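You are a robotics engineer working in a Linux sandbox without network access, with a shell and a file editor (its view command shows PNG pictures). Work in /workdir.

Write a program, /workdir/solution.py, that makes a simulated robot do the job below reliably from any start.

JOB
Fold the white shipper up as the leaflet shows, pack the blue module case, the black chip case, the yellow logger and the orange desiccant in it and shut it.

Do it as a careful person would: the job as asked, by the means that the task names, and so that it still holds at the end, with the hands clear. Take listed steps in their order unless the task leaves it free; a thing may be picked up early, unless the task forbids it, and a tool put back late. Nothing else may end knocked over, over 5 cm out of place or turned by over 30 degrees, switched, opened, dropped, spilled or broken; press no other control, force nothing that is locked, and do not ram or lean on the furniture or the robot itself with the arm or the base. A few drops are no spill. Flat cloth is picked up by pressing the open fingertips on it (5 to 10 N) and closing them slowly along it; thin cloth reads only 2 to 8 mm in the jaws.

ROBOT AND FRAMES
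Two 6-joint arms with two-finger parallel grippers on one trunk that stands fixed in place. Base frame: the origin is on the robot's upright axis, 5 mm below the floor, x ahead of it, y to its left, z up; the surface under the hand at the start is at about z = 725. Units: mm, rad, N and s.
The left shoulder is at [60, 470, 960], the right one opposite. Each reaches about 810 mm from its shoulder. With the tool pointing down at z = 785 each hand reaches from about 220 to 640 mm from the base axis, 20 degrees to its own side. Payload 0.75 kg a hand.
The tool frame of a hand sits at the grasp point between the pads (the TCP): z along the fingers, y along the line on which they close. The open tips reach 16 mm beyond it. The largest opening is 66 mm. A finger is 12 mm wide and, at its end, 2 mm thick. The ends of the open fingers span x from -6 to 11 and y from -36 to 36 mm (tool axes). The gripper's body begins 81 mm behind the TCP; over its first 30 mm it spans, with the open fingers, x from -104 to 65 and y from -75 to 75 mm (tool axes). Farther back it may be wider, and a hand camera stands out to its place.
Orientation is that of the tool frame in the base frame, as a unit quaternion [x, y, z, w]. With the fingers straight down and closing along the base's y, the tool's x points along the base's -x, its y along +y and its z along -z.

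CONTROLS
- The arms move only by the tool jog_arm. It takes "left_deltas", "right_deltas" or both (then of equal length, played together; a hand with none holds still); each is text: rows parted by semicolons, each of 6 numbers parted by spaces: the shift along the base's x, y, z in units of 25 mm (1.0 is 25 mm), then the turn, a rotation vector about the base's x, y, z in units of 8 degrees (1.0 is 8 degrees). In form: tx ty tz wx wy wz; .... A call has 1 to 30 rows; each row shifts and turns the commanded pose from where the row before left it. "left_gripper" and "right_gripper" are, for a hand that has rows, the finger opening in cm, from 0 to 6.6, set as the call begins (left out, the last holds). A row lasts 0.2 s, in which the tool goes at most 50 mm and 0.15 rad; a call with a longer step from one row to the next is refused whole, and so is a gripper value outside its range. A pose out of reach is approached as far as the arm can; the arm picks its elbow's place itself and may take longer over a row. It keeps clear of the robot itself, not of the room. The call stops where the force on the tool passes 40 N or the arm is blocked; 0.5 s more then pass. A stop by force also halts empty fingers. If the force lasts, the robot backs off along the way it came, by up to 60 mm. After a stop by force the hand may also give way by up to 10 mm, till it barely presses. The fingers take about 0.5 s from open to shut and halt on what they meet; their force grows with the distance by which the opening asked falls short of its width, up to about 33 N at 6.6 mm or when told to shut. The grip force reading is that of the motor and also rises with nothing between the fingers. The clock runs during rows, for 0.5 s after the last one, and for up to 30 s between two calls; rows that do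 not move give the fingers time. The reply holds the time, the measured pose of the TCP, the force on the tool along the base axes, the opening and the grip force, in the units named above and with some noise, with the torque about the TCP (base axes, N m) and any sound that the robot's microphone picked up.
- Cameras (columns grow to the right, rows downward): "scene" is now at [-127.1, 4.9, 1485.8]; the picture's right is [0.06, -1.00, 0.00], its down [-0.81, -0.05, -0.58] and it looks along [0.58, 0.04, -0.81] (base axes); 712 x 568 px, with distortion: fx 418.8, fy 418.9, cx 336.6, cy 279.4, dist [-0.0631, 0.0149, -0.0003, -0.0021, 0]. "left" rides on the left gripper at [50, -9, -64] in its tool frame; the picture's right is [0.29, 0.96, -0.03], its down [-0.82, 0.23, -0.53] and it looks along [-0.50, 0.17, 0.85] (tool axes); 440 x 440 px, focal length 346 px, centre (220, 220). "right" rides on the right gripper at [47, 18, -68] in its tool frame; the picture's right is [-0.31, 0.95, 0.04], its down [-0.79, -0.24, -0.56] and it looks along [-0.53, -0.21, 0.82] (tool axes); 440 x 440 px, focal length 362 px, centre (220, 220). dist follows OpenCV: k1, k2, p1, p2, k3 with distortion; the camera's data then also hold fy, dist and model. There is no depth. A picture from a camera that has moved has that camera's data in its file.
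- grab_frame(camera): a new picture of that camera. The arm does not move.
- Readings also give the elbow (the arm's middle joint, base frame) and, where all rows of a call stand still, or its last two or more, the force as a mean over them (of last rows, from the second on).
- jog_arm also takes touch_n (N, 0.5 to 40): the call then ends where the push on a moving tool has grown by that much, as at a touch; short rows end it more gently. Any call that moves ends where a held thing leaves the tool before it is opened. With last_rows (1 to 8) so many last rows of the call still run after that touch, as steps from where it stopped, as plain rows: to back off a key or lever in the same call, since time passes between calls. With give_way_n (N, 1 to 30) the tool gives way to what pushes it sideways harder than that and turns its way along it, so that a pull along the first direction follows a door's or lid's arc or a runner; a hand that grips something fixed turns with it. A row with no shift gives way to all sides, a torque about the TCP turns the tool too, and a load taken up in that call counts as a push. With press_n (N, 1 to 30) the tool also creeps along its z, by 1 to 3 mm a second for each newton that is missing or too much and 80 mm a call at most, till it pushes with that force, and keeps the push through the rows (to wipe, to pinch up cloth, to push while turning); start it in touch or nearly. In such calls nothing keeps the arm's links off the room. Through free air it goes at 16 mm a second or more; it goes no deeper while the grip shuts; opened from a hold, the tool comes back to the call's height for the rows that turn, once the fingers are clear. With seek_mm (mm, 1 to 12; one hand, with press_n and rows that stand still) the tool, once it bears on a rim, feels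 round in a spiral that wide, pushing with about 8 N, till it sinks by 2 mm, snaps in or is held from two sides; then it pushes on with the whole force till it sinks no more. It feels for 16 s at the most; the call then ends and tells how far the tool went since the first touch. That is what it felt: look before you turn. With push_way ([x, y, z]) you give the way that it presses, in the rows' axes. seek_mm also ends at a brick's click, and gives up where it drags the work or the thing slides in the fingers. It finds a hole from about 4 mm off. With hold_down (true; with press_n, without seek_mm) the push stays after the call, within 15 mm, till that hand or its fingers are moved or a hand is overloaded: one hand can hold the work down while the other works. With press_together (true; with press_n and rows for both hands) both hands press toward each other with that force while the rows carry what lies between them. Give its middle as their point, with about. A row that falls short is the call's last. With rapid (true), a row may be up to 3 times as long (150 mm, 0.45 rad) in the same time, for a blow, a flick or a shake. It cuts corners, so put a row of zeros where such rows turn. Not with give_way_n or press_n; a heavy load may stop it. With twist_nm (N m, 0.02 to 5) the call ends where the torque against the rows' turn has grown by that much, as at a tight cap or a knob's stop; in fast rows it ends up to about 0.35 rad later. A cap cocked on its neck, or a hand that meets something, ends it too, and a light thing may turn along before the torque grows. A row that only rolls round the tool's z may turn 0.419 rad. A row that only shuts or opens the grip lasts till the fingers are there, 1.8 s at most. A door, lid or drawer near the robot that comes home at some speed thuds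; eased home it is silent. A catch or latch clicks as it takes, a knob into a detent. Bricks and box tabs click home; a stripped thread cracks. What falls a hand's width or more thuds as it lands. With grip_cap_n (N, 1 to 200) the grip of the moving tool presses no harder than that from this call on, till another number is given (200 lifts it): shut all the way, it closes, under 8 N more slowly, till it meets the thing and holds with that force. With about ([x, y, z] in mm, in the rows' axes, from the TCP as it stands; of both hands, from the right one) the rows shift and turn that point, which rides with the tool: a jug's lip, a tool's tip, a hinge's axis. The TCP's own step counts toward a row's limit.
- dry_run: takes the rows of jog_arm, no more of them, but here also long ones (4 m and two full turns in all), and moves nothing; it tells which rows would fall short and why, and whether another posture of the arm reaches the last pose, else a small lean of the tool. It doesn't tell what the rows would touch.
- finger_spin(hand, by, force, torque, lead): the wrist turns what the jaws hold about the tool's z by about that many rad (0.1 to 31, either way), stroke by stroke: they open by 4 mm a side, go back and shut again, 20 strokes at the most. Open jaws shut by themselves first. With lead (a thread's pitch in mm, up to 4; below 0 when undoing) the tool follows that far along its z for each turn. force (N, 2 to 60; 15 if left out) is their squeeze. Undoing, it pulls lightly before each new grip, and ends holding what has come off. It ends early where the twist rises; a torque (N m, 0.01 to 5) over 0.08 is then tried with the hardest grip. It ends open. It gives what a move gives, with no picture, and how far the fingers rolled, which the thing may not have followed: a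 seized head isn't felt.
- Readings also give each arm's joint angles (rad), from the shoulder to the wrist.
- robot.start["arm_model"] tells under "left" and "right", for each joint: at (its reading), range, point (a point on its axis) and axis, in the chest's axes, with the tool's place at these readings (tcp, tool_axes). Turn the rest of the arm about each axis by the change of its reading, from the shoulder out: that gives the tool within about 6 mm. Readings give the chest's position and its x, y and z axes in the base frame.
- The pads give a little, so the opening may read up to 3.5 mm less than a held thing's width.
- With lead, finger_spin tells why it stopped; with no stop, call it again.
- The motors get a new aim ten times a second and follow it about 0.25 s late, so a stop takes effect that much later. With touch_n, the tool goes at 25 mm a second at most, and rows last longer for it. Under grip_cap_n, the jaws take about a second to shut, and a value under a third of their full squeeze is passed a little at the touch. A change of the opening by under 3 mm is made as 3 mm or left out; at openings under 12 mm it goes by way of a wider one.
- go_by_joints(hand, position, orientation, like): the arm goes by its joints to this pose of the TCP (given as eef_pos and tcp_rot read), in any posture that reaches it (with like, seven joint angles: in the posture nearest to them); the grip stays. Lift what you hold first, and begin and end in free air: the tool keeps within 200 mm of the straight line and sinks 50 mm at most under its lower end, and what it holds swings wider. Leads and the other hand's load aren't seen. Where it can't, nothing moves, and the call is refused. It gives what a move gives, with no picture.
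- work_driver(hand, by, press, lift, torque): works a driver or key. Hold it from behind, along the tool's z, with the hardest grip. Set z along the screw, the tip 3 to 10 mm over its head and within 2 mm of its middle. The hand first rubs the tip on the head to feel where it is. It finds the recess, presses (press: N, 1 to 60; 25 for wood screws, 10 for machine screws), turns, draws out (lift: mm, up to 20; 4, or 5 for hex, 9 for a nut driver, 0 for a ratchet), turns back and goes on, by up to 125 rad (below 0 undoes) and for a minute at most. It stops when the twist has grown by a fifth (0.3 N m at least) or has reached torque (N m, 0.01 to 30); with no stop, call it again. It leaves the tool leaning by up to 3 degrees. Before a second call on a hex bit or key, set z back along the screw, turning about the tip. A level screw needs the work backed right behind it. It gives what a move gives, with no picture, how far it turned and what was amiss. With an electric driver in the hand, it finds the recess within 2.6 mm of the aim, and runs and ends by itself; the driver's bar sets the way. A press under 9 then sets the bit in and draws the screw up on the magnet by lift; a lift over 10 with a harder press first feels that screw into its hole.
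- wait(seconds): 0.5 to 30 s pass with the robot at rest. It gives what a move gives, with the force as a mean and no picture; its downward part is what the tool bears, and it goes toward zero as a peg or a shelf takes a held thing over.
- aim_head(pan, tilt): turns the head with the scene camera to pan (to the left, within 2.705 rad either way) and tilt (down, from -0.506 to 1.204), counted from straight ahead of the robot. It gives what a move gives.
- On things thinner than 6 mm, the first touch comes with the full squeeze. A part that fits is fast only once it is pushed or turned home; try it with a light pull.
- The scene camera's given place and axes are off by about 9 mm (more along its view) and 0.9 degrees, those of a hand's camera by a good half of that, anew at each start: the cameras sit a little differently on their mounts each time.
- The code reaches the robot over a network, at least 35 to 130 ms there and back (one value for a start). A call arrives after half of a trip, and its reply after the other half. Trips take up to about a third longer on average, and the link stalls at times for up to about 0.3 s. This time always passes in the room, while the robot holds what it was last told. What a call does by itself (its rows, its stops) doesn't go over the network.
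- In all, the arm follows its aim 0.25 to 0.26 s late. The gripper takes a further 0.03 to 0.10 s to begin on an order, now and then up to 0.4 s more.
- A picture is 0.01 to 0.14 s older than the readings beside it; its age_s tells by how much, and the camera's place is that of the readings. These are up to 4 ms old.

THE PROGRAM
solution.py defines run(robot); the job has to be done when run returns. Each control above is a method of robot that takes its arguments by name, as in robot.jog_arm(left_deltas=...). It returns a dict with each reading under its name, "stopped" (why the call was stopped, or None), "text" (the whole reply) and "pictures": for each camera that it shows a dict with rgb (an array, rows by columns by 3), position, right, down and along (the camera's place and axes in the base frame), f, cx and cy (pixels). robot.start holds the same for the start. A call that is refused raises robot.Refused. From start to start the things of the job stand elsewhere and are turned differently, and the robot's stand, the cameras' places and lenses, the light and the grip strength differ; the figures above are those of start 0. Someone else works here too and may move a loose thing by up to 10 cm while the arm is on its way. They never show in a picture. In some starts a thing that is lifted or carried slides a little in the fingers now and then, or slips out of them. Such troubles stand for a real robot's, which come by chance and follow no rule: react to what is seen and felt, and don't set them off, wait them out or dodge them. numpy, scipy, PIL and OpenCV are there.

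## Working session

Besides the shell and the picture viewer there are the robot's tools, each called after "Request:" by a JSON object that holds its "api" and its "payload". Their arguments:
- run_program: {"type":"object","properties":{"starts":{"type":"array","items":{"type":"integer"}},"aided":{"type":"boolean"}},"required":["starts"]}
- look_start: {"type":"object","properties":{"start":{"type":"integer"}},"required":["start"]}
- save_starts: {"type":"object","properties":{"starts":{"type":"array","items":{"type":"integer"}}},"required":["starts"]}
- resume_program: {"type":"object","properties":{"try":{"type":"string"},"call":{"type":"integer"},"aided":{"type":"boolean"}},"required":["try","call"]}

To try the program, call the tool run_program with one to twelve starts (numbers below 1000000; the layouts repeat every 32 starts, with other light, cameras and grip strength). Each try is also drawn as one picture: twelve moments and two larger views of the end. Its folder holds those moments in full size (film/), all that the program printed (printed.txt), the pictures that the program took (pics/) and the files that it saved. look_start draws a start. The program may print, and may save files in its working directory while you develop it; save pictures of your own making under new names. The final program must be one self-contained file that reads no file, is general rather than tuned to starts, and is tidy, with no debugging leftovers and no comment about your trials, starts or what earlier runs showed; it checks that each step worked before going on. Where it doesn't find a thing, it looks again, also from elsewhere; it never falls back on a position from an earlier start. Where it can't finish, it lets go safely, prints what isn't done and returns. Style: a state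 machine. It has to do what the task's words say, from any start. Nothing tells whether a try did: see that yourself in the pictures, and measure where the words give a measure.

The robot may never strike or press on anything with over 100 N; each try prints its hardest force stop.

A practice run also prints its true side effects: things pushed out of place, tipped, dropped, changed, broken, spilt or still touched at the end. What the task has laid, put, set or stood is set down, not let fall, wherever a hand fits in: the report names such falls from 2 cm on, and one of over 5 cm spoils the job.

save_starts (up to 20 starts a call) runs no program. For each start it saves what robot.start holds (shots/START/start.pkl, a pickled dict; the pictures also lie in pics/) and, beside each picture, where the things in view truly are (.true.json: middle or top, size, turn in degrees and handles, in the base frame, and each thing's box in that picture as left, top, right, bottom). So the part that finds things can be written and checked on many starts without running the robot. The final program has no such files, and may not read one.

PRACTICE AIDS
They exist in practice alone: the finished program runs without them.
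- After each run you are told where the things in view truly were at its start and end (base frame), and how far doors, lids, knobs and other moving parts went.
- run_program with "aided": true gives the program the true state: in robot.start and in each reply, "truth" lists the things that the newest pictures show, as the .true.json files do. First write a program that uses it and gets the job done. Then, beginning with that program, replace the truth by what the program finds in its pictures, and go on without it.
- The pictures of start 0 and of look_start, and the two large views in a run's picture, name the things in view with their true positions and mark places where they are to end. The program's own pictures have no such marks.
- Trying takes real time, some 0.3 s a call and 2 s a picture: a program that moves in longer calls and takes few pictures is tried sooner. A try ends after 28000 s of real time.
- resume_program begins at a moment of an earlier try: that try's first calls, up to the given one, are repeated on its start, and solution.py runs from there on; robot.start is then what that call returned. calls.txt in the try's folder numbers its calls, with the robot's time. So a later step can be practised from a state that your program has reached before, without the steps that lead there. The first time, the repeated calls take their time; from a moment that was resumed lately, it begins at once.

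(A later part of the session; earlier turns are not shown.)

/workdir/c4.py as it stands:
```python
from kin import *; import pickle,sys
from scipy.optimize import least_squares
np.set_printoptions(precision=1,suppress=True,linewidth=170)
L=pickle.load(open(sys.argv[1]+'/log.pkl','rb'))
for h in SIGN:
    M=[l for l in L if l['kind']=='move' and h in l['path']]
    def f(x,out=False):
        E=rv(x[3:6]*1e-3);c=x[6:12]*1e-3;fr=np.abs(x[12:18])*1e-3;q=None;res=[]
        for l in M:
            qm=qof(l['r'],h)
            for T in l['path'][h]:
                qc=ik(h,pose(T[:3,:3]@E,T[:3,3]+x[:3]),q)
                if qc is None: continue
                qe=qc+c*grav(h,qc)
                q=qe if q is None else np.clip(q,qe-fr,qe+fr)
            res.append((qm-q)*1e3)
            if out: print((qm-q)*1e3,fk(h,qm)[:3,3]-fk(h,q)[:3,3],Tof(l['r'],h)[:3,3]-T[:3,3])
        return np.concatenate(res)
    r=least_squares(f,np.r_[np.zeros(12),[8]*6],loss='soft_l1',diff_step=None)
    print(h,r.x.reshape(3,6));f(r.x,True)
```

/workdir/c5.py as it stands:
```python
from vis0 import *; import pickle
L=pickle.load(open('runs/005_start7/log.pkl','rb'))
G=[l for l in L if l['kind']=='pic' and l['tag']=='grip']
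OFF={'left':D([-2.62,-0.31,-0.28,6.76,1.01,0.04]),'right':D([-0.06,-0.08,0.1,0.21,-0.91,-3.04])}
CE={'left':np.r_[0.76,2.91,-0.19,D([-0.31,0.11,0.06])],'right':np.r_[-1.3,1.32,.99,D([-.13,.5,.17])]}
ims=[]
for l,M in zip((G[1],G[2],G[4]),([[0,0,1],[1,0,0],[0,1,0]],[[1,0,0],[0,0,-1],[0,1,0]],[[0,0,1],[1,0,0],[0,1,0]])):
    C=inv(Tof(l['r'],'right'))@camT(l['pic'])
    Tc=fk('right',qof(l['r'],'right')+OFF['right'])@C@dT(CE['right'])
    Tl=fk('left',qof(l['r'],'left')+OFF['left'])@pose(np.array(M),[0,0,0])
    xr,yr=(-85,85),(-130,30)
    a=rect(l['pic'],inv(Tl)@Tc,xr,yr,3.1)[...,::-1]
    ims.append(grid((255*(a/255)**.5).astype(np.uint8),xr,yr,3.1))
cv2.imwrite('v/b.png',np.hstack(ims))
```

View /workdir/v/a.png

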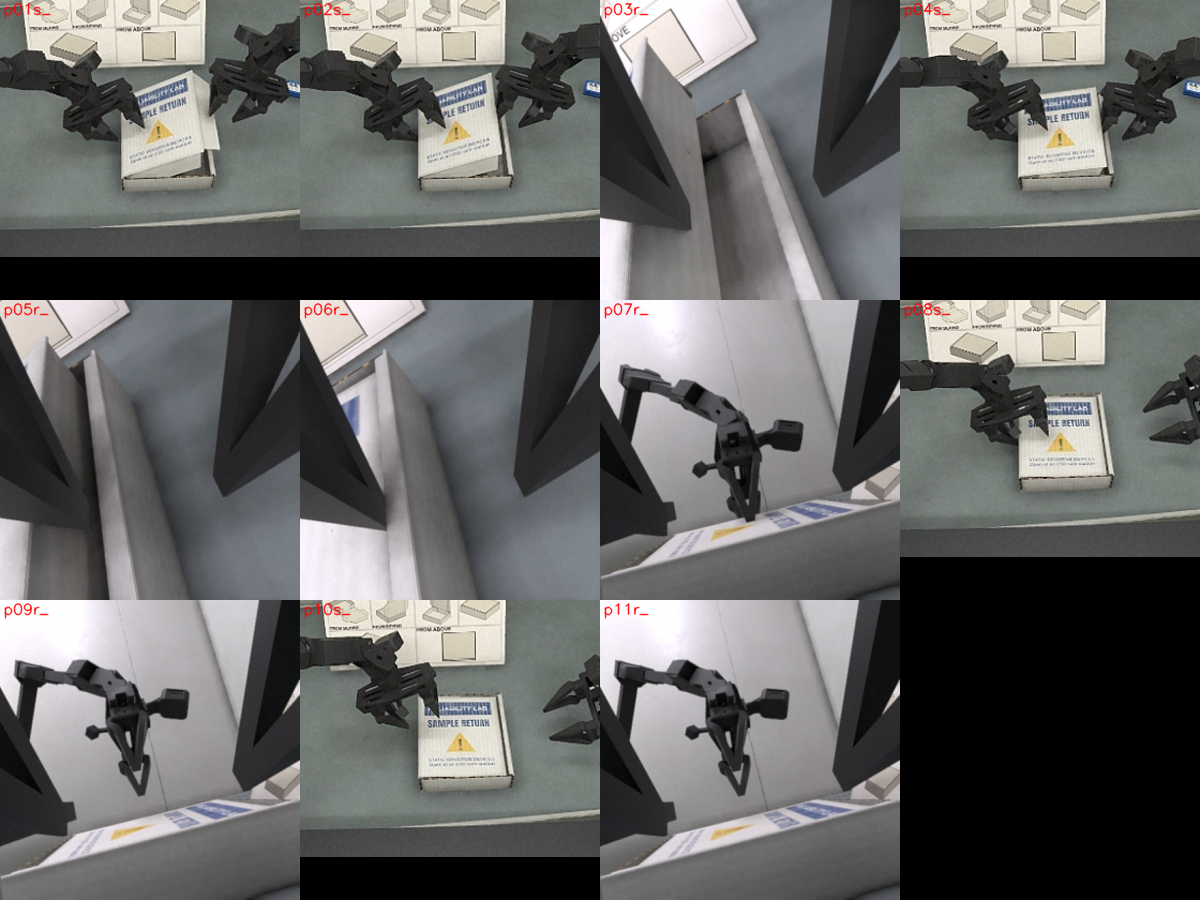

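```bash
cd /workdir
for r in 029 034 035; do echo == $r; cat runs/${r}_start7/out.txt | sed 's/\[4[01][0-9].0, -5[0-9].0, 717.0\] -\?[0-9].0 0//; s/ [lr]be=[0-9.]*//g' | cut -c1-130 | tail -24; done; for r in 030 031 032 033; do echo == $r; tail -n +4 runs/${r}_start7/solution.py | cut -c1-230; done
```

```text
== 029
ear r aim [ 42.7 -57.7  17. ] err [-0.2 -1.5 -2.4] F [-6. -4.  3.] w 53.9
   pic 6 r  [413.0, -62.0, 717.0] -1.0 0-14.9 lfe=80.6 ls=80.5-1.3 rfe=128.7 rs=77.7
   pic 7 s  [413.0, -63.0, 717.0] -1.0 0-14.9 lfe=80.6
MARK fears clock 172.3
hold r aim [ -0.  -50.    8.5] err [-0.   2.7 -1.6] F [-3. -2. 17.] w 0.0
ear l aim [-42.7  57.7  17. ] err [ 3.7  3.2 -1.3] F [-4.  5.  4.] w 53.8
   pic 8 l  [414.0, -62.0, 717.0] -1.0 0 lfe=80.6 ls=83.1 rfe=76.1 rs=76.0
ear l aim [42.7 57.7 17. ] err [ 0.4  2.  -1.9] F [-7.  8.  3.] w 53.8
   pic 9 l  [414.0, -62.0, 717.0] -1.0 0 lfe=80.6 ls=82.4 rfe=76.1 rs=78.7
   pic 10 s  [414.0, -62.0, 717.0] -1.0 0 lfe=80.6 ls=82.4 rfe=76.1 rs=76.4
MARK ears clock 228.1
press r aim [   0.  -161.     2.3] err [ 2.3  1.8 -1.1] F [-2. -1. 24.] w 65.8
roll r aim [   0.  -152.6   20.7] err [ 2.3 -2.1 -1.9] F [-0. -5. 26.] w 53.3
   pic 11 r  [414.0, -62.0, 717.0] -1.0 0 iw=29.6 lfe=80.6 ls=82.4 rfe=76.0 rs=76.4 wt=13.9
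   pic 12 r  [414.0, -60.0, 717.0] -1.0 0 iw=9.5 lfe=80.6 ls=82.4 rfe=76.0 rs=76.4 wt=1.8
   pic 13 s  [414.0, -60.0, 717.0] -1.0 0 iw=9.5 lfe=80.6 ls=82.4 rfe=76.0 rs=76.4 wt=1.8
hold l aim [ 0.  35.   9.8] err [-0.2 -0.6  0.4] F [-3.  2. 23.] w 0.0
MARK fp clock 256.1
up r aim [  0.  -51.8  93.9] err [ 2.6 -2.1 -2.4] F [-5. -6.  5.] w 30.1
   pic 14 r  [414.0, -61.0, 717.0] -1.0 0 fw=90.8 iw=21.4 lfe=92.2 ls=81.6 rfe=92.4 rs=75.3 wt=11.4
over r aim [  0.  -32.   56.5] err [4.5 0.  8.3] F [-10. -13.  20.] w 30.4
   pic 15 r  [414.0, -60.0, 717.0] -1.0 0 fw=92.3 iw=53.3 lfe=109.0 ls=82.7 rfe=107.2 rs=82.5 wt=40.2
   pic 16 s  [414.0, -60.0, 717.0] -1.0 0 fw=52.5 iw=29.4 lfe=81.9 ls=82.8 rfe=80.8 rs=81.3 wt=19.7
MARK f1 clock 283.6
== 034
d r aim [ 48.  -87.6  28. ] err [ 5.3  8.6 16.5] F [-2. -1. 31.] w 43.5
   pic 1 r  [414.0, -60.0, 717.0] -1.0 0 fw=90.9 iw=91.2 lfe=94.1 ls=83.3 rfe=92.6 rs=82.0 wt=26.5
w r aim [ 48.  -75.6  24. ] err [ 5.1  1.8 14.8] F [-12. -12.  28.] w 26.5
   pic 2 r  [414.0, -60.0, 717.0] -1.0 0 fw=90.7 iw=101.5 lfe=92.0 ls=83.9 rfe=91.9 rs=83.5 wt=29.4
w r aim [ 48.  -80.6  22. ] err [ 4.7  4.  15. ] F [ 1.  0. 16.] w 21.6
   pic 3 r  [414.0, -60.0, 717.0] -1.0 0 fw=90.6 iw=108.5 lfe=91.4 ls=84.6 rfe=91.4 rs=84.5 wt=30.8
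k l aim [-46. -95.  66.] err [-4.6 -1.1 -0.8] F [-3.  6.  4.] w 0.0
   pic 4 r   fw=90.5 iw=123.3 lfe=90.0 ls=87.1 rfe=90.0 rs=87.0 wt=36.3
MARK f2 clock 304.9
k l aim [-46. -95.  58.] err [-3.2 -1.5  0.8] F [-4.  7.  5.] w 0.0
p l aim [-46. -95.  55.] err [-1.9 -2.4  4.2] F [-3.  7. 19.] w 0.0
   pic 5 r  [416.0, -58.0, 718.0] -1.0 1 bw=-0.9 fw=90.3 iw=123.3 lfe=89.8 ls=87.1 rfe=89.8 rs=87.1 wt=36.6
p l aim [-46. -95.  55.] err [-2.1 -2.2  3.7] F [-1.  4. 30.] w 0.0
   pic 6 r   bw=-0.6 fw=90.2 iw=122.2 lfe=89.7 ls=87.2 rfe=89.7 rs=87.2 wt=39.5
w r aim [ 48.  -83.1  22. ] err [ 6.8  1.8 12.8] F [ 3.  1. 11.] w 9.2
   pic 7 r  [416.0, -59.0, 718.0] -1.0 1 bw=-1.4 fw=90.5 iw=123.5 lfe=89.9 ls=87.5 rfe=89.9 rs=87.5 wt=49.9
r r aim [ 48.  -83.3  21.3] err [ 7.1  0.6 12.6] F [-10. -10.  30.] w 8.7
   pic 8 r  [416.0, -59.0, 718.0] -1.0 1 bw=-0.7 fw=90.5 iw=120.5 lfe=90.0 ls=87.8 rfe=90.0 rs=87.8 wt=58.8
r r aim [ 48.  -84.8  20.7] err [ 7.7  1.5 13. ] F [-10. -10.  30.] w 9.9
   pic 9 r   fw=90.3 iw=113.1 lfe=89.8 ls=88.2 rfe=89.8 rs=88.2 wt=66.8
e or (q-s.off<LO).any() or (q-s.off>HI).any(): raise ValueError(f'unreachable {s.h} {T[:3,3]} {q}')
                                                              ^^^^^^^^^^^^^^^^^^^^^^^^^^^^^^^^^^^^^^^^^^^^^^^^^^^^
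ValueError: unreachable right [ 460.5 -147.1  735.5] [ 0.7  1.2  0.5 -0.1  1.7  0.8]

== 035
w r aim [ 48.  -83.1  22. ] err [ 6.1  3.4 13.8] F [-3. -3. 20.] w 10.4
   pic 1 r   fw=90.5 iw=125.1 lfe=89.9 ls=87.2 rfe=89.9 rs=87.2 wt=43.6
k l aim [-46. -95.  58.] err [-3.4 -1.1 -0.6] F [-3.  6.  6.] w 0.0
p l aim [-46. -92.  55.] err [-3.8 -3.4  1.4] F [  3. -10.  28.] w 0.0
   pic 2 r   fw=90.6 iw=120.5 lfe=90.0 ls=87.8 rfe=90.0 rs=87.8 wt=58.8
r r aim [ 48.  -84.8  20.7] err [ 6.6  3.8 12.4] F [-10. -10.  33.] w 9.9
   pic 3 r   fw=90.6 iw=105.4 lfe=90.0 ls=88.5 rfe=90.0 rs=88.5 wt=74.8
r r aim [ 48.  -81.9  22. ] err [6.  1.2 9.2] F [ 4.  3. 20.] w 8.4
   pic 4 r   fw=90.5 iw=103.8 lfe=90.0 ls=88.7 rfe=90.0 rs=88.7 wt=76.5
  !! None ['heard: click, click']
r r aim [ 48.  -84.8  20.7] err [ 6.1  3.7 10.3] F [-9. -9. 29.] w 10.2
   pic 5 r   fw=90.6 iw=97.8 lfe=90.0 ls=88.9 rfe=90.0 rs=88.9 wt=82.8
   pic 6 r   fw=90.5 iw=97.5 lfe=90.0 ls=89.0 rfe=90.0 rs=89.0 wt=83.0
MARK f3 clock 322.3
p l aim [-46. -92.  55.] err [-2.3 -0.9 -0.7] F [ 4. -9. 35.] w 0.0
   pic 7 r   fw=90.5 iw=97.4 lfe=90.0 ls=89.0 rfe=90.0 rs=89.0 wt=83.1
  !! stopped in row 4 (left hand): the force on the tool passed its limit at 49 N (the readings are from after the stop); the comm
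p l aim [-46. -92.  55.] err [-2.2 -3.   3.6] F [ 1. -3.  0.] w 0.0
   pic 8 r   fw=90.5 iw=97.4 lfe=90.0 ls=89.0 rfe=90.0 rs=89.0 wt=83.1
== 030
    h='right'
    f=Flap(g.B,[0,-86.6],-90,.01,180)
    I=lambda fw,b,w=66,r=36,roll=0:f.at(*roll_pt(fw,b,r),roll,w/2+1)
    seg=lambda a,b,n,**k:[I(*x,**k) for x in np.linspace(a,b,n+1)[1:]]
    g.go(right=[f.at(20,125,-10),f.at(42,125,0,33),f.at(42,80,0,33)],right_gripper=6.6)
    g.play(right=line(g.R.aim,I(52,49),6)+seg((52,49),(80,85),8),tag='a');g.pic(h)
    g.play(right=seg((80,85),(76,112),6),tag='b');g.pic(h)
    g.play(right=seg((76,112),(86,130),6),right_push=[0,0,-6],tag='c');g.pic(h);g.mark('f2')
    for w,z in ((50,22),(38,20),(26,18),(14,16),(0,16)):
        g.go(right=f.at(-w/2+3 if w<45 else -10,z,0) if w>0 else f.at(-4,z,0),right_gripper=w/10,step=4,tag='w');g.pic(h);say(g.r['text'][-80:] if 'sound' in g.r['text'] else '')
    g.pic('scene');g.mark('f3')
def run(robot): guard(main,robot,'029_start7/f1')
== 031
    h='right'
    f=Flap(g.B,[0,-86.6],-90,.01,180)
    g.go(right=f.at(-1,33,0),right_gripper=5.4,step=6,tag='w',right_push=[0,0,-4])
    for w,z in ((40,33),(30,32),(22,28),(14,24),(0,22)):
        g.go(right=f.at(-w/2+1.5 if w<35 else -8,z,0) if w>0 else f.at(-3.5,z,0),right_gripper=w/10,step=8,tag='w');g.pic(h)
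    g.play(right=[g.R.aim]*4,right_push=[0,0,-15],tag='p');g.pic(h)
    g.play(right=[g.R.aim]*2,right_push=[0,0,0]);g.play(right=[g.R.aim]*2,right_gripper=4);g.pic(h)
    g.go(right=sh(g.R.aim,[0,0,60]));g.pic(h)
    g.pic('scene');g.mark('f3')
def run(robot): guard(main,robot,'030_start7/f2')
== 032
    h='right'
    f=Flap(g.B,[0,-86.6],-90,.01,180)
    W=34
    I=lambda u,z:f.at(u,z,0,W/2+1)
    g.go(right=[f.at(20,125,-10),I(42,125),I(42,72)],right_gripper=W/10)
    g.go(right=[I(30,70),I(10,76),I(-8,72),I(-18,65)],step=5,tag='a');g.pic(h)
    for z in (56,48,40,32,24):
        g.go(right=I(-19,z),step=3,right_push=[0,0,-12],tag='d');g.pic(h)
    g.mark('f2')
    for w,z in ((20,26),(0,22)):
        g.go(right=f.at(-w/2+1.5,z,0) if w>0 else f.at(-3.5,z,0),right_gripper=w/10,step=8,tag='w');g.pic(h)
    for p in (5,10,15,20,25):
        w=(10+28*np.sin(D(p-5)))/np.cos(D(p))
        g.go(right=f.at(-8.5,22-(28/np.cos(D(p))-28+10*np.tan(D(p))),p,w/2),right_push=[0,0,-5],tag='r');g.pic(h)
    g.pic('scene');g.mark('f3')
def run(robot): guard(main,robot,'029_start7/f1')
== 033
    h='right'
    f=Flap(g.B,[35,-86.6],-90,-10,180)
    W=38
    I=lambda u,z:f.at(u,z,0,W/2+1)
    g.go(right=[f.at(20,125,-10),I(42,125),I(42,72)],right_gripper=W/10)
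    g.go(right=[I(30,70),I(10,76),I(-8,74),I(-22,66)],step=5,tag='a');g.pic(h)
    g.go(right=[I(-25,52),I(-24,40),I(-20,30)],step=3,right_push=[0,0,-8],tag='d');g.pic(h)
    g.go(right=f.at(-8.5,28,0),right_gripper=2,step=8,tag='w',right_push=[0,0,-3]);g.pic(h)
    g.go(right=f.at(-3.5,26,0),right_gripper=0,step=8,tag='w');g.pic(h)
    free(g,'left')
    K=lambda z:at(g,'left',[-42,-80,z],40,150,60)
    g.go(left=[at(g,'left',[-42,-10,85],40,150,60),K(75),K(60)],tag='k');g.pic('scene');g.mark('f2')
    g.go(left=K(55),step=2,tag='k')
    for P in (10,18,26,34):
        g.play(left=[K(53)]*3,left_push=[0,0,-P],tag='p');g.pic('scene')
    g.play(left=[K(53)]*2+[K(65),K(75)],left_push=[0,0,0]);g.pic('scene')
    g.play(right=[g.R.aim]*2,right_gripper=4,right_push=[0,0,0]);g.pic(h)
    g.go(right=sh(g.R.aim,[0,0,60]));g.pic(h)
    g.pic('scene');g.mark('f3')
def run(robot): guard(main,robot,'029_start7/f1')
```

```bash
cd /workdir && cat vis0.py c1.py c2.py; wc -l c3.py c4.py c5.py; cat runs/005_start7/solution.py; tail -n +3 runs/021_start7/solution.py
```

```text
from kin import *
import cv2
from scipy.ndimage import map_coordinates
from scipy.optimize import least_squares
def proj(p,T,X):
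    """T: camera pose"""
    c=app(inv(T),X);z=np.maximum(c[...,2],1.);x,y=c[...,0]/z,c[...,1]/z
    if 'dist' in p:
        k1,k2,p1,p2,k3=p['dist'];r2=np.minimum(x*x+y*y,4);k=1+k1*r2+k2*r2*r2+k3*r2**3
        x,y=x*k+2*p1*x*y+p2*(r2+2*x*x),y*k+p1*(r2+2*y*y)+2*p2*x*y
    return np.stack([x*p['f']+p['cx'],y*p.get('fy',p['f'])+p['cy']],-1)
def rect(p,T,xr,yr,s):
    X,Y=np.meshgrid(np.arange(xr[0],xr[1],1/s),np.arange(yr[1],yr[0],-1/s))
    u=proj(p,T,np.stack([X,Y,0*X],-1)).astype(np.float32)
    return cv2.remap(p['rgb'],u[...,0],u[...,1],cv2.INTER_CUBIC)
def grid(a,xr,yr,s,st=10):
    a=a.copy();b=a.copy()
    for x in range(int(np.ceil(xr[0]/st)*st),xr[1],st):
        u=int((x-xr[0])*s);cv2.line(b,(u,0),(u,a.shape[0]),(255,0,0) if x%50 else (0,0,255),1)
        if x%50==0: cv2.putText(a,str(x),(u+2,12),0,.45,(0,255,255),1)
    for y in range(int(np.ceil(yr[0]/st)*st),yr[1],st):
        v=int((yr[1]-y)*s);cv2.line(b,(0,v),(a.shape[1],v),(255,0,0) if y%50 else (0,0,255),1)
        if y%50==0: cv2.putText(a,str(y),(2,v-2),0,.45,(0,255,255),1)
    return cv2.addWeighted(a,.8,b,.2,0)
HALF=np.array([(0,-190.5),(39,-190.5),(40,-193.5),(72,-193.5),(73,-190.5),(96.5,-190.5),(99.5,-142.5),(104.5,-142),(140,-142),(148,-125),(150.3,-83),(150.3,83),(148,121),(139,138.5),(105,138.5),(108,144),(122,157),(133,175),(138,188),(138,276),(97,293),(97,298.5),(92,298.5),(81,339),(0,339)])
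def outline(half=HALF,ds=5,ref=HALF):
    P=[];N=[]
    for sx in (1,-1):
        for a,b,a0,b0 in zip(half[:-1],half[1:],ref[:-1],ref[1:]):
            L=np.linalg.norm(b0-a0)
            if L<10: continue
            n=int(L/ds);t=unit(b-a)
            for u in (np.arange(n)+.5)/n:
                P.append(np.r_[(a+u*(b-a))*[sx,1],0]);N.append([t[1]*sx,-t[0],0])
    return np.array(P),np.array(N)
def gray(p):
    if 'g' not in p: p['g']=cv2.GaussianBlur(p['rgb'].astype(np.float32).min(2),(0,0),.7)
    return p['g']
def samp(g,u): return map_coordinates(g,[u[...,1],u[...,0]],order=1,mode='nearest')
def imnorm(p,T,P,N):
    u=proj(p,T,P);t=proj(p,T,P+np.cross([0,0,1],N))-u;n=np.c_[t[:,1],-t[:,0]];n/=np.linalg.norm(n,axis=1)[:,None]+1e-9
    n*=np.sign(((proj(p,T,P+N)-u)*n).sum(1))[:,None];return u,n
def inside(p,u,mask=None,m=3):
    H,W=p['rgb'].shape[:2];k=(u[...,0]>m)&(u[...,0]<W-1-m)&(u[...,1]>m)&(u[...,1]<H-1-m)
    if mask is not None: k&=~mask[u[...,1].clip(0,H-1).astype(int),u[...,0].clip(0,W-1).astype(int)]
    return k
def match(p,u,n,reach,mask=None):
    s=np.arange(-reach-1,reach+1.01,.25);pts=u[:,None]+s[None,:,None]*n[:,None]
    v=samp(gray(p),pts);d=(v[:,:-8]-v[:,8:])*inside(p,pts[:,4:-4],mask);s=s[4:-4]
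    k=(d*(1-.3*(s/reach)**2*(reach>4))).argmax(1);i=np.arange(len(u));st=d[i,k]
    return u+s[k][:,None]*n,(st>14)&(k>0)&(k<len(s)-1)
def dT(x): return pose(rv(x[3:6]),x[:3])
def coarse(p,T,P,N,mask):
    g=cv2.GaussianBlur(gray(p),(0,0),2.5);gy,gx=np.gradient(g);best=(-1,None)
    for a in np.arange(-.13,.131,.01):
      for b in np.arange(-.13,.131,.01):
        for c in (-.06,-.03,0,.03,.06):
            T2=T@dT(np.array([0,0,0,a,b,c]));u,n=imnorm(p,T2,P[::3],N[::3]);k=inside(p,u,mask);ui=u[k].round().astype(int)
            sc=np.clip(-(gx[ui[:,1],ui[:,0]]*n[k,0]+gy[ui[:,1],ui[:,0]]*n[k,1]),-3,10).sum()
            if sc>best[0]: best=(sc,T2)
    return best[1]
def fitcam(p,T0,P,N,mask,T=None,sig=(15,.06),reaches=(10,6,3,2)):
    x=np.zeros(6)
    if T is not None: E=inv(T0)@T;x=np.r_[E[:3,3],vr(E[:3,:3])]
    for reach in reaches:
        u,n=imnorm(p,T0@dT(x),P,N);m,k=match(p,u,n,reach,mask);k&=app(inv(T0@dT(x)),P)[:,2]>20
        f=lambda x:np.r_[((proj(p,T0@dT(x),P[k])-m[k])*n[k]).sum(1),x[:3]/sig[0],x[3:]/sig[1]]
        r=least_squares(f,x,loss='cauchy',f_scale=max(.7,reach/4),x_scale=[1,1,1,.003,.003,.003]);x=r.x
    return T0@dT(x),x,k,m,n,np.median(np.abs(r.fun[:-6]))
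from vis0 import *; import pickle,sys
L=pickle.load(open(sys.argv[1]+'/log.pkl','rb'))
Ps=[l for l in L if l['kind']=='pic' and l['tag']=='']
d={t['name']:t for t in Ps[0]['truth']};l=np.array(d['white shipper lid flap']['handles'][0])-d['white shipper inner wall']['handles'][0]
B=pose(rz(np.arctan2(-l[0],l[1])),np.array(d['white shipper']['centre'])+[0,0,1.5])
P,N=outline()
masks={h:cv2.dilate((np.percentile([gray(l['pic']) for l in Ps if l['cam']==h],80,axis=0)<75).astype(np.uint8),np.ones((11,11)))>0 for h in SIGN};masks['scene']=None
for l in Ps:
    p=l['pic'];T0=inv(B)@camT(p);l['mask']=masks[l['cam']]
    T,x,k,m,n,e=fitcam(p,T0,P,N,l['mask'],coarse(p,T0,P,N,l['mask']));l['T']=T;l['T0']=T0
    print(l['cam'],x[:3].round(1),np.degrees(x[3:]).round(2),k.sum(),e.round(2))
pickle.dump((B,Ps),open(sys.argv[1]+'/fit.pkl','wb'))
from vis0 import *; import pickle,sys
np.set_printoptions(precision=2,suppress=True,linewidth=150)
B,Ps=pickle.load(open(sys.argv[1]+'/fit.pkl','rb'))
P,N=outline()
for h in SIGN:
    V=[l for l in Ps if l['cam']==h]
    for l in V:
        Tr=Tof(l['r'],h);l['C']=inv(Tr)@camT(l['pic'])
    C=pose(Rot.from_matrix([l['C'][:3,:3] for l in V]).mean().as_matrix(),np.mean([l['C'][:3,3] for l in V],0))
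    print(h,'C',C[:3,3],np.std([l['C'][:3,3] for l in V],0))
    for l in V:
        l['q']=ik(h,camT(l['pic'])@inv(C),qof(l['r'],h));l['g']=grav(h,l['q'])
    print('q vs read',np.abs([l['q']-qof(l['r'],h) for l in V]).max(0)*1e3)
    for name,use in (('off',[1,1,0,0,1]),('off+grav',[1,1,1,0,1]),('all',[1,1,1,1,1])):
        sig=np.r_[[.05]*6,[3]*3,[.006]*3,[0,.003,.003,.02,.02,.02],[0,0,0,.01,.01,.01],[.4]*3,[0,0,.002]]*np.repeat(use,6)
        def cam(x,l):
            x=x*sig;return dT(x[24:30])@inv(B)@fk(h,l['q']+x[:6]+x[12:18]*l['g']+x[18:24]*np.tanh(l['g']/.03))@C@dT(x[6:12])
        def f0(x):
            r=[]
            for l in V: E=inv(l['T'])@cam(x,l);r+=[E[:3,3]/2,vr(E[:3,:3])/.006]
            return np.r_[np.concatenate(r),x]
        x=least_squares(f0,np.zeros(30),loss='soft_l1').x
        for reach in (8,4,2):
            M=[]
            for l in V:
                u,n=imnorm(l['pic'],cam(x,l),P,N);m,k=match(l['pic'],u,n,reach,l['mask']);M.append((m[k],n[k],P[k]))
            f=lambda x:np.r_[np.concatenate([((proj(l['pic'],cam(x,l),Q)-m)*n).sum(1) for l,(m,n,Q) in zip(V,M)]),x*2]
            r=least_squares(f,x,loss='soft_l1');x=r.x
        X=x*sig
        print(name,'n',len(r.fun),'med',np.median(np.abs(r.fun)).round(3),'off',np.degrees(X[:6]),'cam',X[6:9],np.degrees(X[9:12]),'\n   comp',np.degrees(X[12:18]),'back',np.degrees(X[18:24]),X[24:27])
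    for l in V:
        T,x1,k,m,n,e=fitcam(l['pic'],cam(x,l),P,N,l['mask'],sig=(2,.01),reaches=(4,2));l['T']=T
        tip=lambda Tc:app(Tc@inv(C@dT(X[6:12])),[0,0,16])
        print('  ',l['q'],l['g'][3:],'res',x1[:3],np.degrees(x1[3:]),'tip err',tip(B@T)-app(fk(h,l['q']),[0,0,16]))
pickle.dump((B,Ps),open(sys.argv[1]+'/fit2.pkl','wb'))
  25 c3.py
  20 c4.py
  14 c5.py
  59 total
import sys; sys.path.insert(0,'/workdir')
from dev0 import *
def run(robot):
    g=Rig(robot)
    t=[t for t in robot.start['truth'] if t['name']=='white shipper'][0]
    B=pose(rz(D(t['yaw'])),t['centre'])
    park={h:pose(frame([0,0,-1],[-1,0,0]),[330,-SIGN[h]*520,1000]) for h in SIGN}
    g.go(**park);g.pic('scene')
    rng=np.random.default_rng(1)
    for h in SIGN:
        C=inv(Tof(robot.start,h))@camT(robot.start['pictures'][h])
        k=0
        while k<14:
            tgt=app(B,[rng.uniform(-60,60),rng.uniform(-100,220),0])
            d=tgt-SHOULDER[h];az=np.arctan2(d[1],d[0])
            R=rz(az+rng.uniform(-.9,.9))@ry(np.pi-rng.uniform(-.3,.8))@rz(rng.uniform(-2.2,2.2))
            al=R@C[:3,:3]@unit([0,-.2,1])
            if al[2]>-.55: continue
            pc=tgt-al*rng.uniform(260,400)
            T=pose(R,pc-R@C[:3,3])
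            if T[2,3]<820 or T[0,3]<270 or (T[:3,3]-200*T[:3,2])[0]<240 or not all(ok(h,interp(g.cmd[h],T,u),.1) and ik(h,interp(g.cmd[h],T,u))[4]>.4 for u in np.linspace(0,1,30)): continue
            g.go(**{h:T});g.pic(h);k+=1
        g.go(**{h:interp(g.cmd[h],park[h],0)@pose(rz(-SIGN[h]*ik(h,g.cmd[h])[5]),[0,0,0])})
        g.go(**{h:park[h]})
    # look at the left gripper
    C=inv(Tof(robot.start,'right'))@camT(robot.start['pictures']['right'])
    Rl=frame([0,0,-1],[0,1,0])
    Tl=pose(Rl,[380,120,860])
    Tc=pose(frame([0,1,0],[-1,0,0]),[380,-130,930])
    g.go(left=Tl,right=Tc@inv(C),left_gripper=6.6)
    for a,w in ((0,6.6),(0,0),(90,0),(180,0),(180,6.6)):
        T=Tl@pose(rz(-D(a)*.93),[0,0,0]) if a==180 else Tl@pose(rz(-D(a)),[0,0,0])
        g.go(left=T,left_gripper=w);g.go(left=T);g.pic('right','grip')
    g.save()
def main(g):
    g.B=B=pose(rz(D(10.7)),[443,-56,715.5])
    g.jump('left',at(g,'left',[0,330,130],10));g.jump('right',at(g,'right',[-50,-110,100],10))
    C=pose(np.eye(3),[405,-60,715.5])
    side=lambda sx:Flap(g.B,[sx*101.5,-55],90-90*sx,10,-90)
    pinch(g,'right',side(-1));locate(g);grab(g,'right',side(-1),ang(g,'left side'),C);locate(g)
    pinch(g,'right',side(1));locate(g)
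    g.mark('pinch')
    away(g,'right');hold(g,'left',0,20)
    for sx,n in ((1,'right side'),(-1,'left side')): push(g,'right',Flap(g.B,[sx*101.5,-20],90-90*sx,37,-90),ang(g,n),135);locate(g)
    g.mark('sides')
    for sx in (-1,1): ear(g,'right',sx,-1,135)
    away(g,'right');locate(g);g.mark('ears')
def run(robot): guard(main,robot)
```

```bash
cd /workdir && ls runs/005_start7/pics | head -12; ls runs/029_start7/*.png | tr '\n' ' '; cat mont.py; python3 - <<'E'
import cv2,glob,numpy as np
a=sorted(glob.glob('runs/005_start7/pics/*left*.png'))
f=[a[3],a[6]]+['runs/029_start7/p12r_.png','runs/029_start7/p14r_.png','runs/051_start7/p06l_.png']
I=[cv2.imread(x) for x in f]+[cv2.resize(cv2.imread('runs/029_start7/p13s_.png')[10:230,30:250],(440,440),interpolation=cv2.INTER_CUBIC)]
cv2.imwrite('v/b.png',np.vstack([np.hstack(I[:3]),np.hstack(I[3:])]))
E
```

```text
000_left.json
000_left.png
000_right.json
000_right.png
000_scene.json
000_scene.png
002_scene.json
002_scene.png
004_left.json
004_left.png
007_left.json
007_left.png
runs/029_start7/film.png runs/029_start7/p01r_.png runs/029_start7/p02s_.png runs/029_start7/p03r_.png runs/029_start7/p04s_.png runs/029_start7/p05r_.png runs/029_start7/p06r_.png runs/029_start7/p07s_.png runs/029_start7/p08l_.png runs/029_start7/p09l_.png runs/029_start7/p10s_.png runs/029_start7/p11r_.png runs/029_start7/p12r_.png runs/029_start7/p13s_.png runs/029_start7/p14r_.png runs/029_start7/p15r_.png runs/029_start7/p16s_.png #!/usr/bin/env python3
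"""mont.py out cols size files... : montage (file may be name:x0,y0,x1,y1)"""
import sys,cv2,numpy as np,os
out,cols,size=sys.argv[1],int(sys.argv[2]),int(sys.argv[3])
ims=[]
for f in sys.argv[4:]:
    crop=None
    if ':' in f: f,c=f.split(':'); crop=list(map(int,c.split(',')))
    a=cv2.imread(f)
    if crop: a=a[crop[1]:crop[3],crop[0]:crop[2]]
    s=size/a.shape[1]; a=cv2.resize(a,None,fx=s,fy=s,interpolation=cv2.INTER_CUBIC if s>1 else cv2.INTER_AREA)
    cv2.putText(a,os.path.basename(f)[:-4],(3,14),0,.5,(0,0,255),1,cv2.LINE_AA); ims.append(a)
rows=[]
for i in range(0,len(ims),cols):
    r=ims[i:i+cols]; H=max(a.shape[0] for a in r); R=np.zeros((H,cols*size,3),np.uint8)
    for j,a in enumerate(r): R[:a.shape[0],j*size:j*size+a.shape[1]]=a[:,:size]
    rows.append(R)
cv2.imwrite('/workdir/v/'+out+'.png',np.vstack(rows))
```

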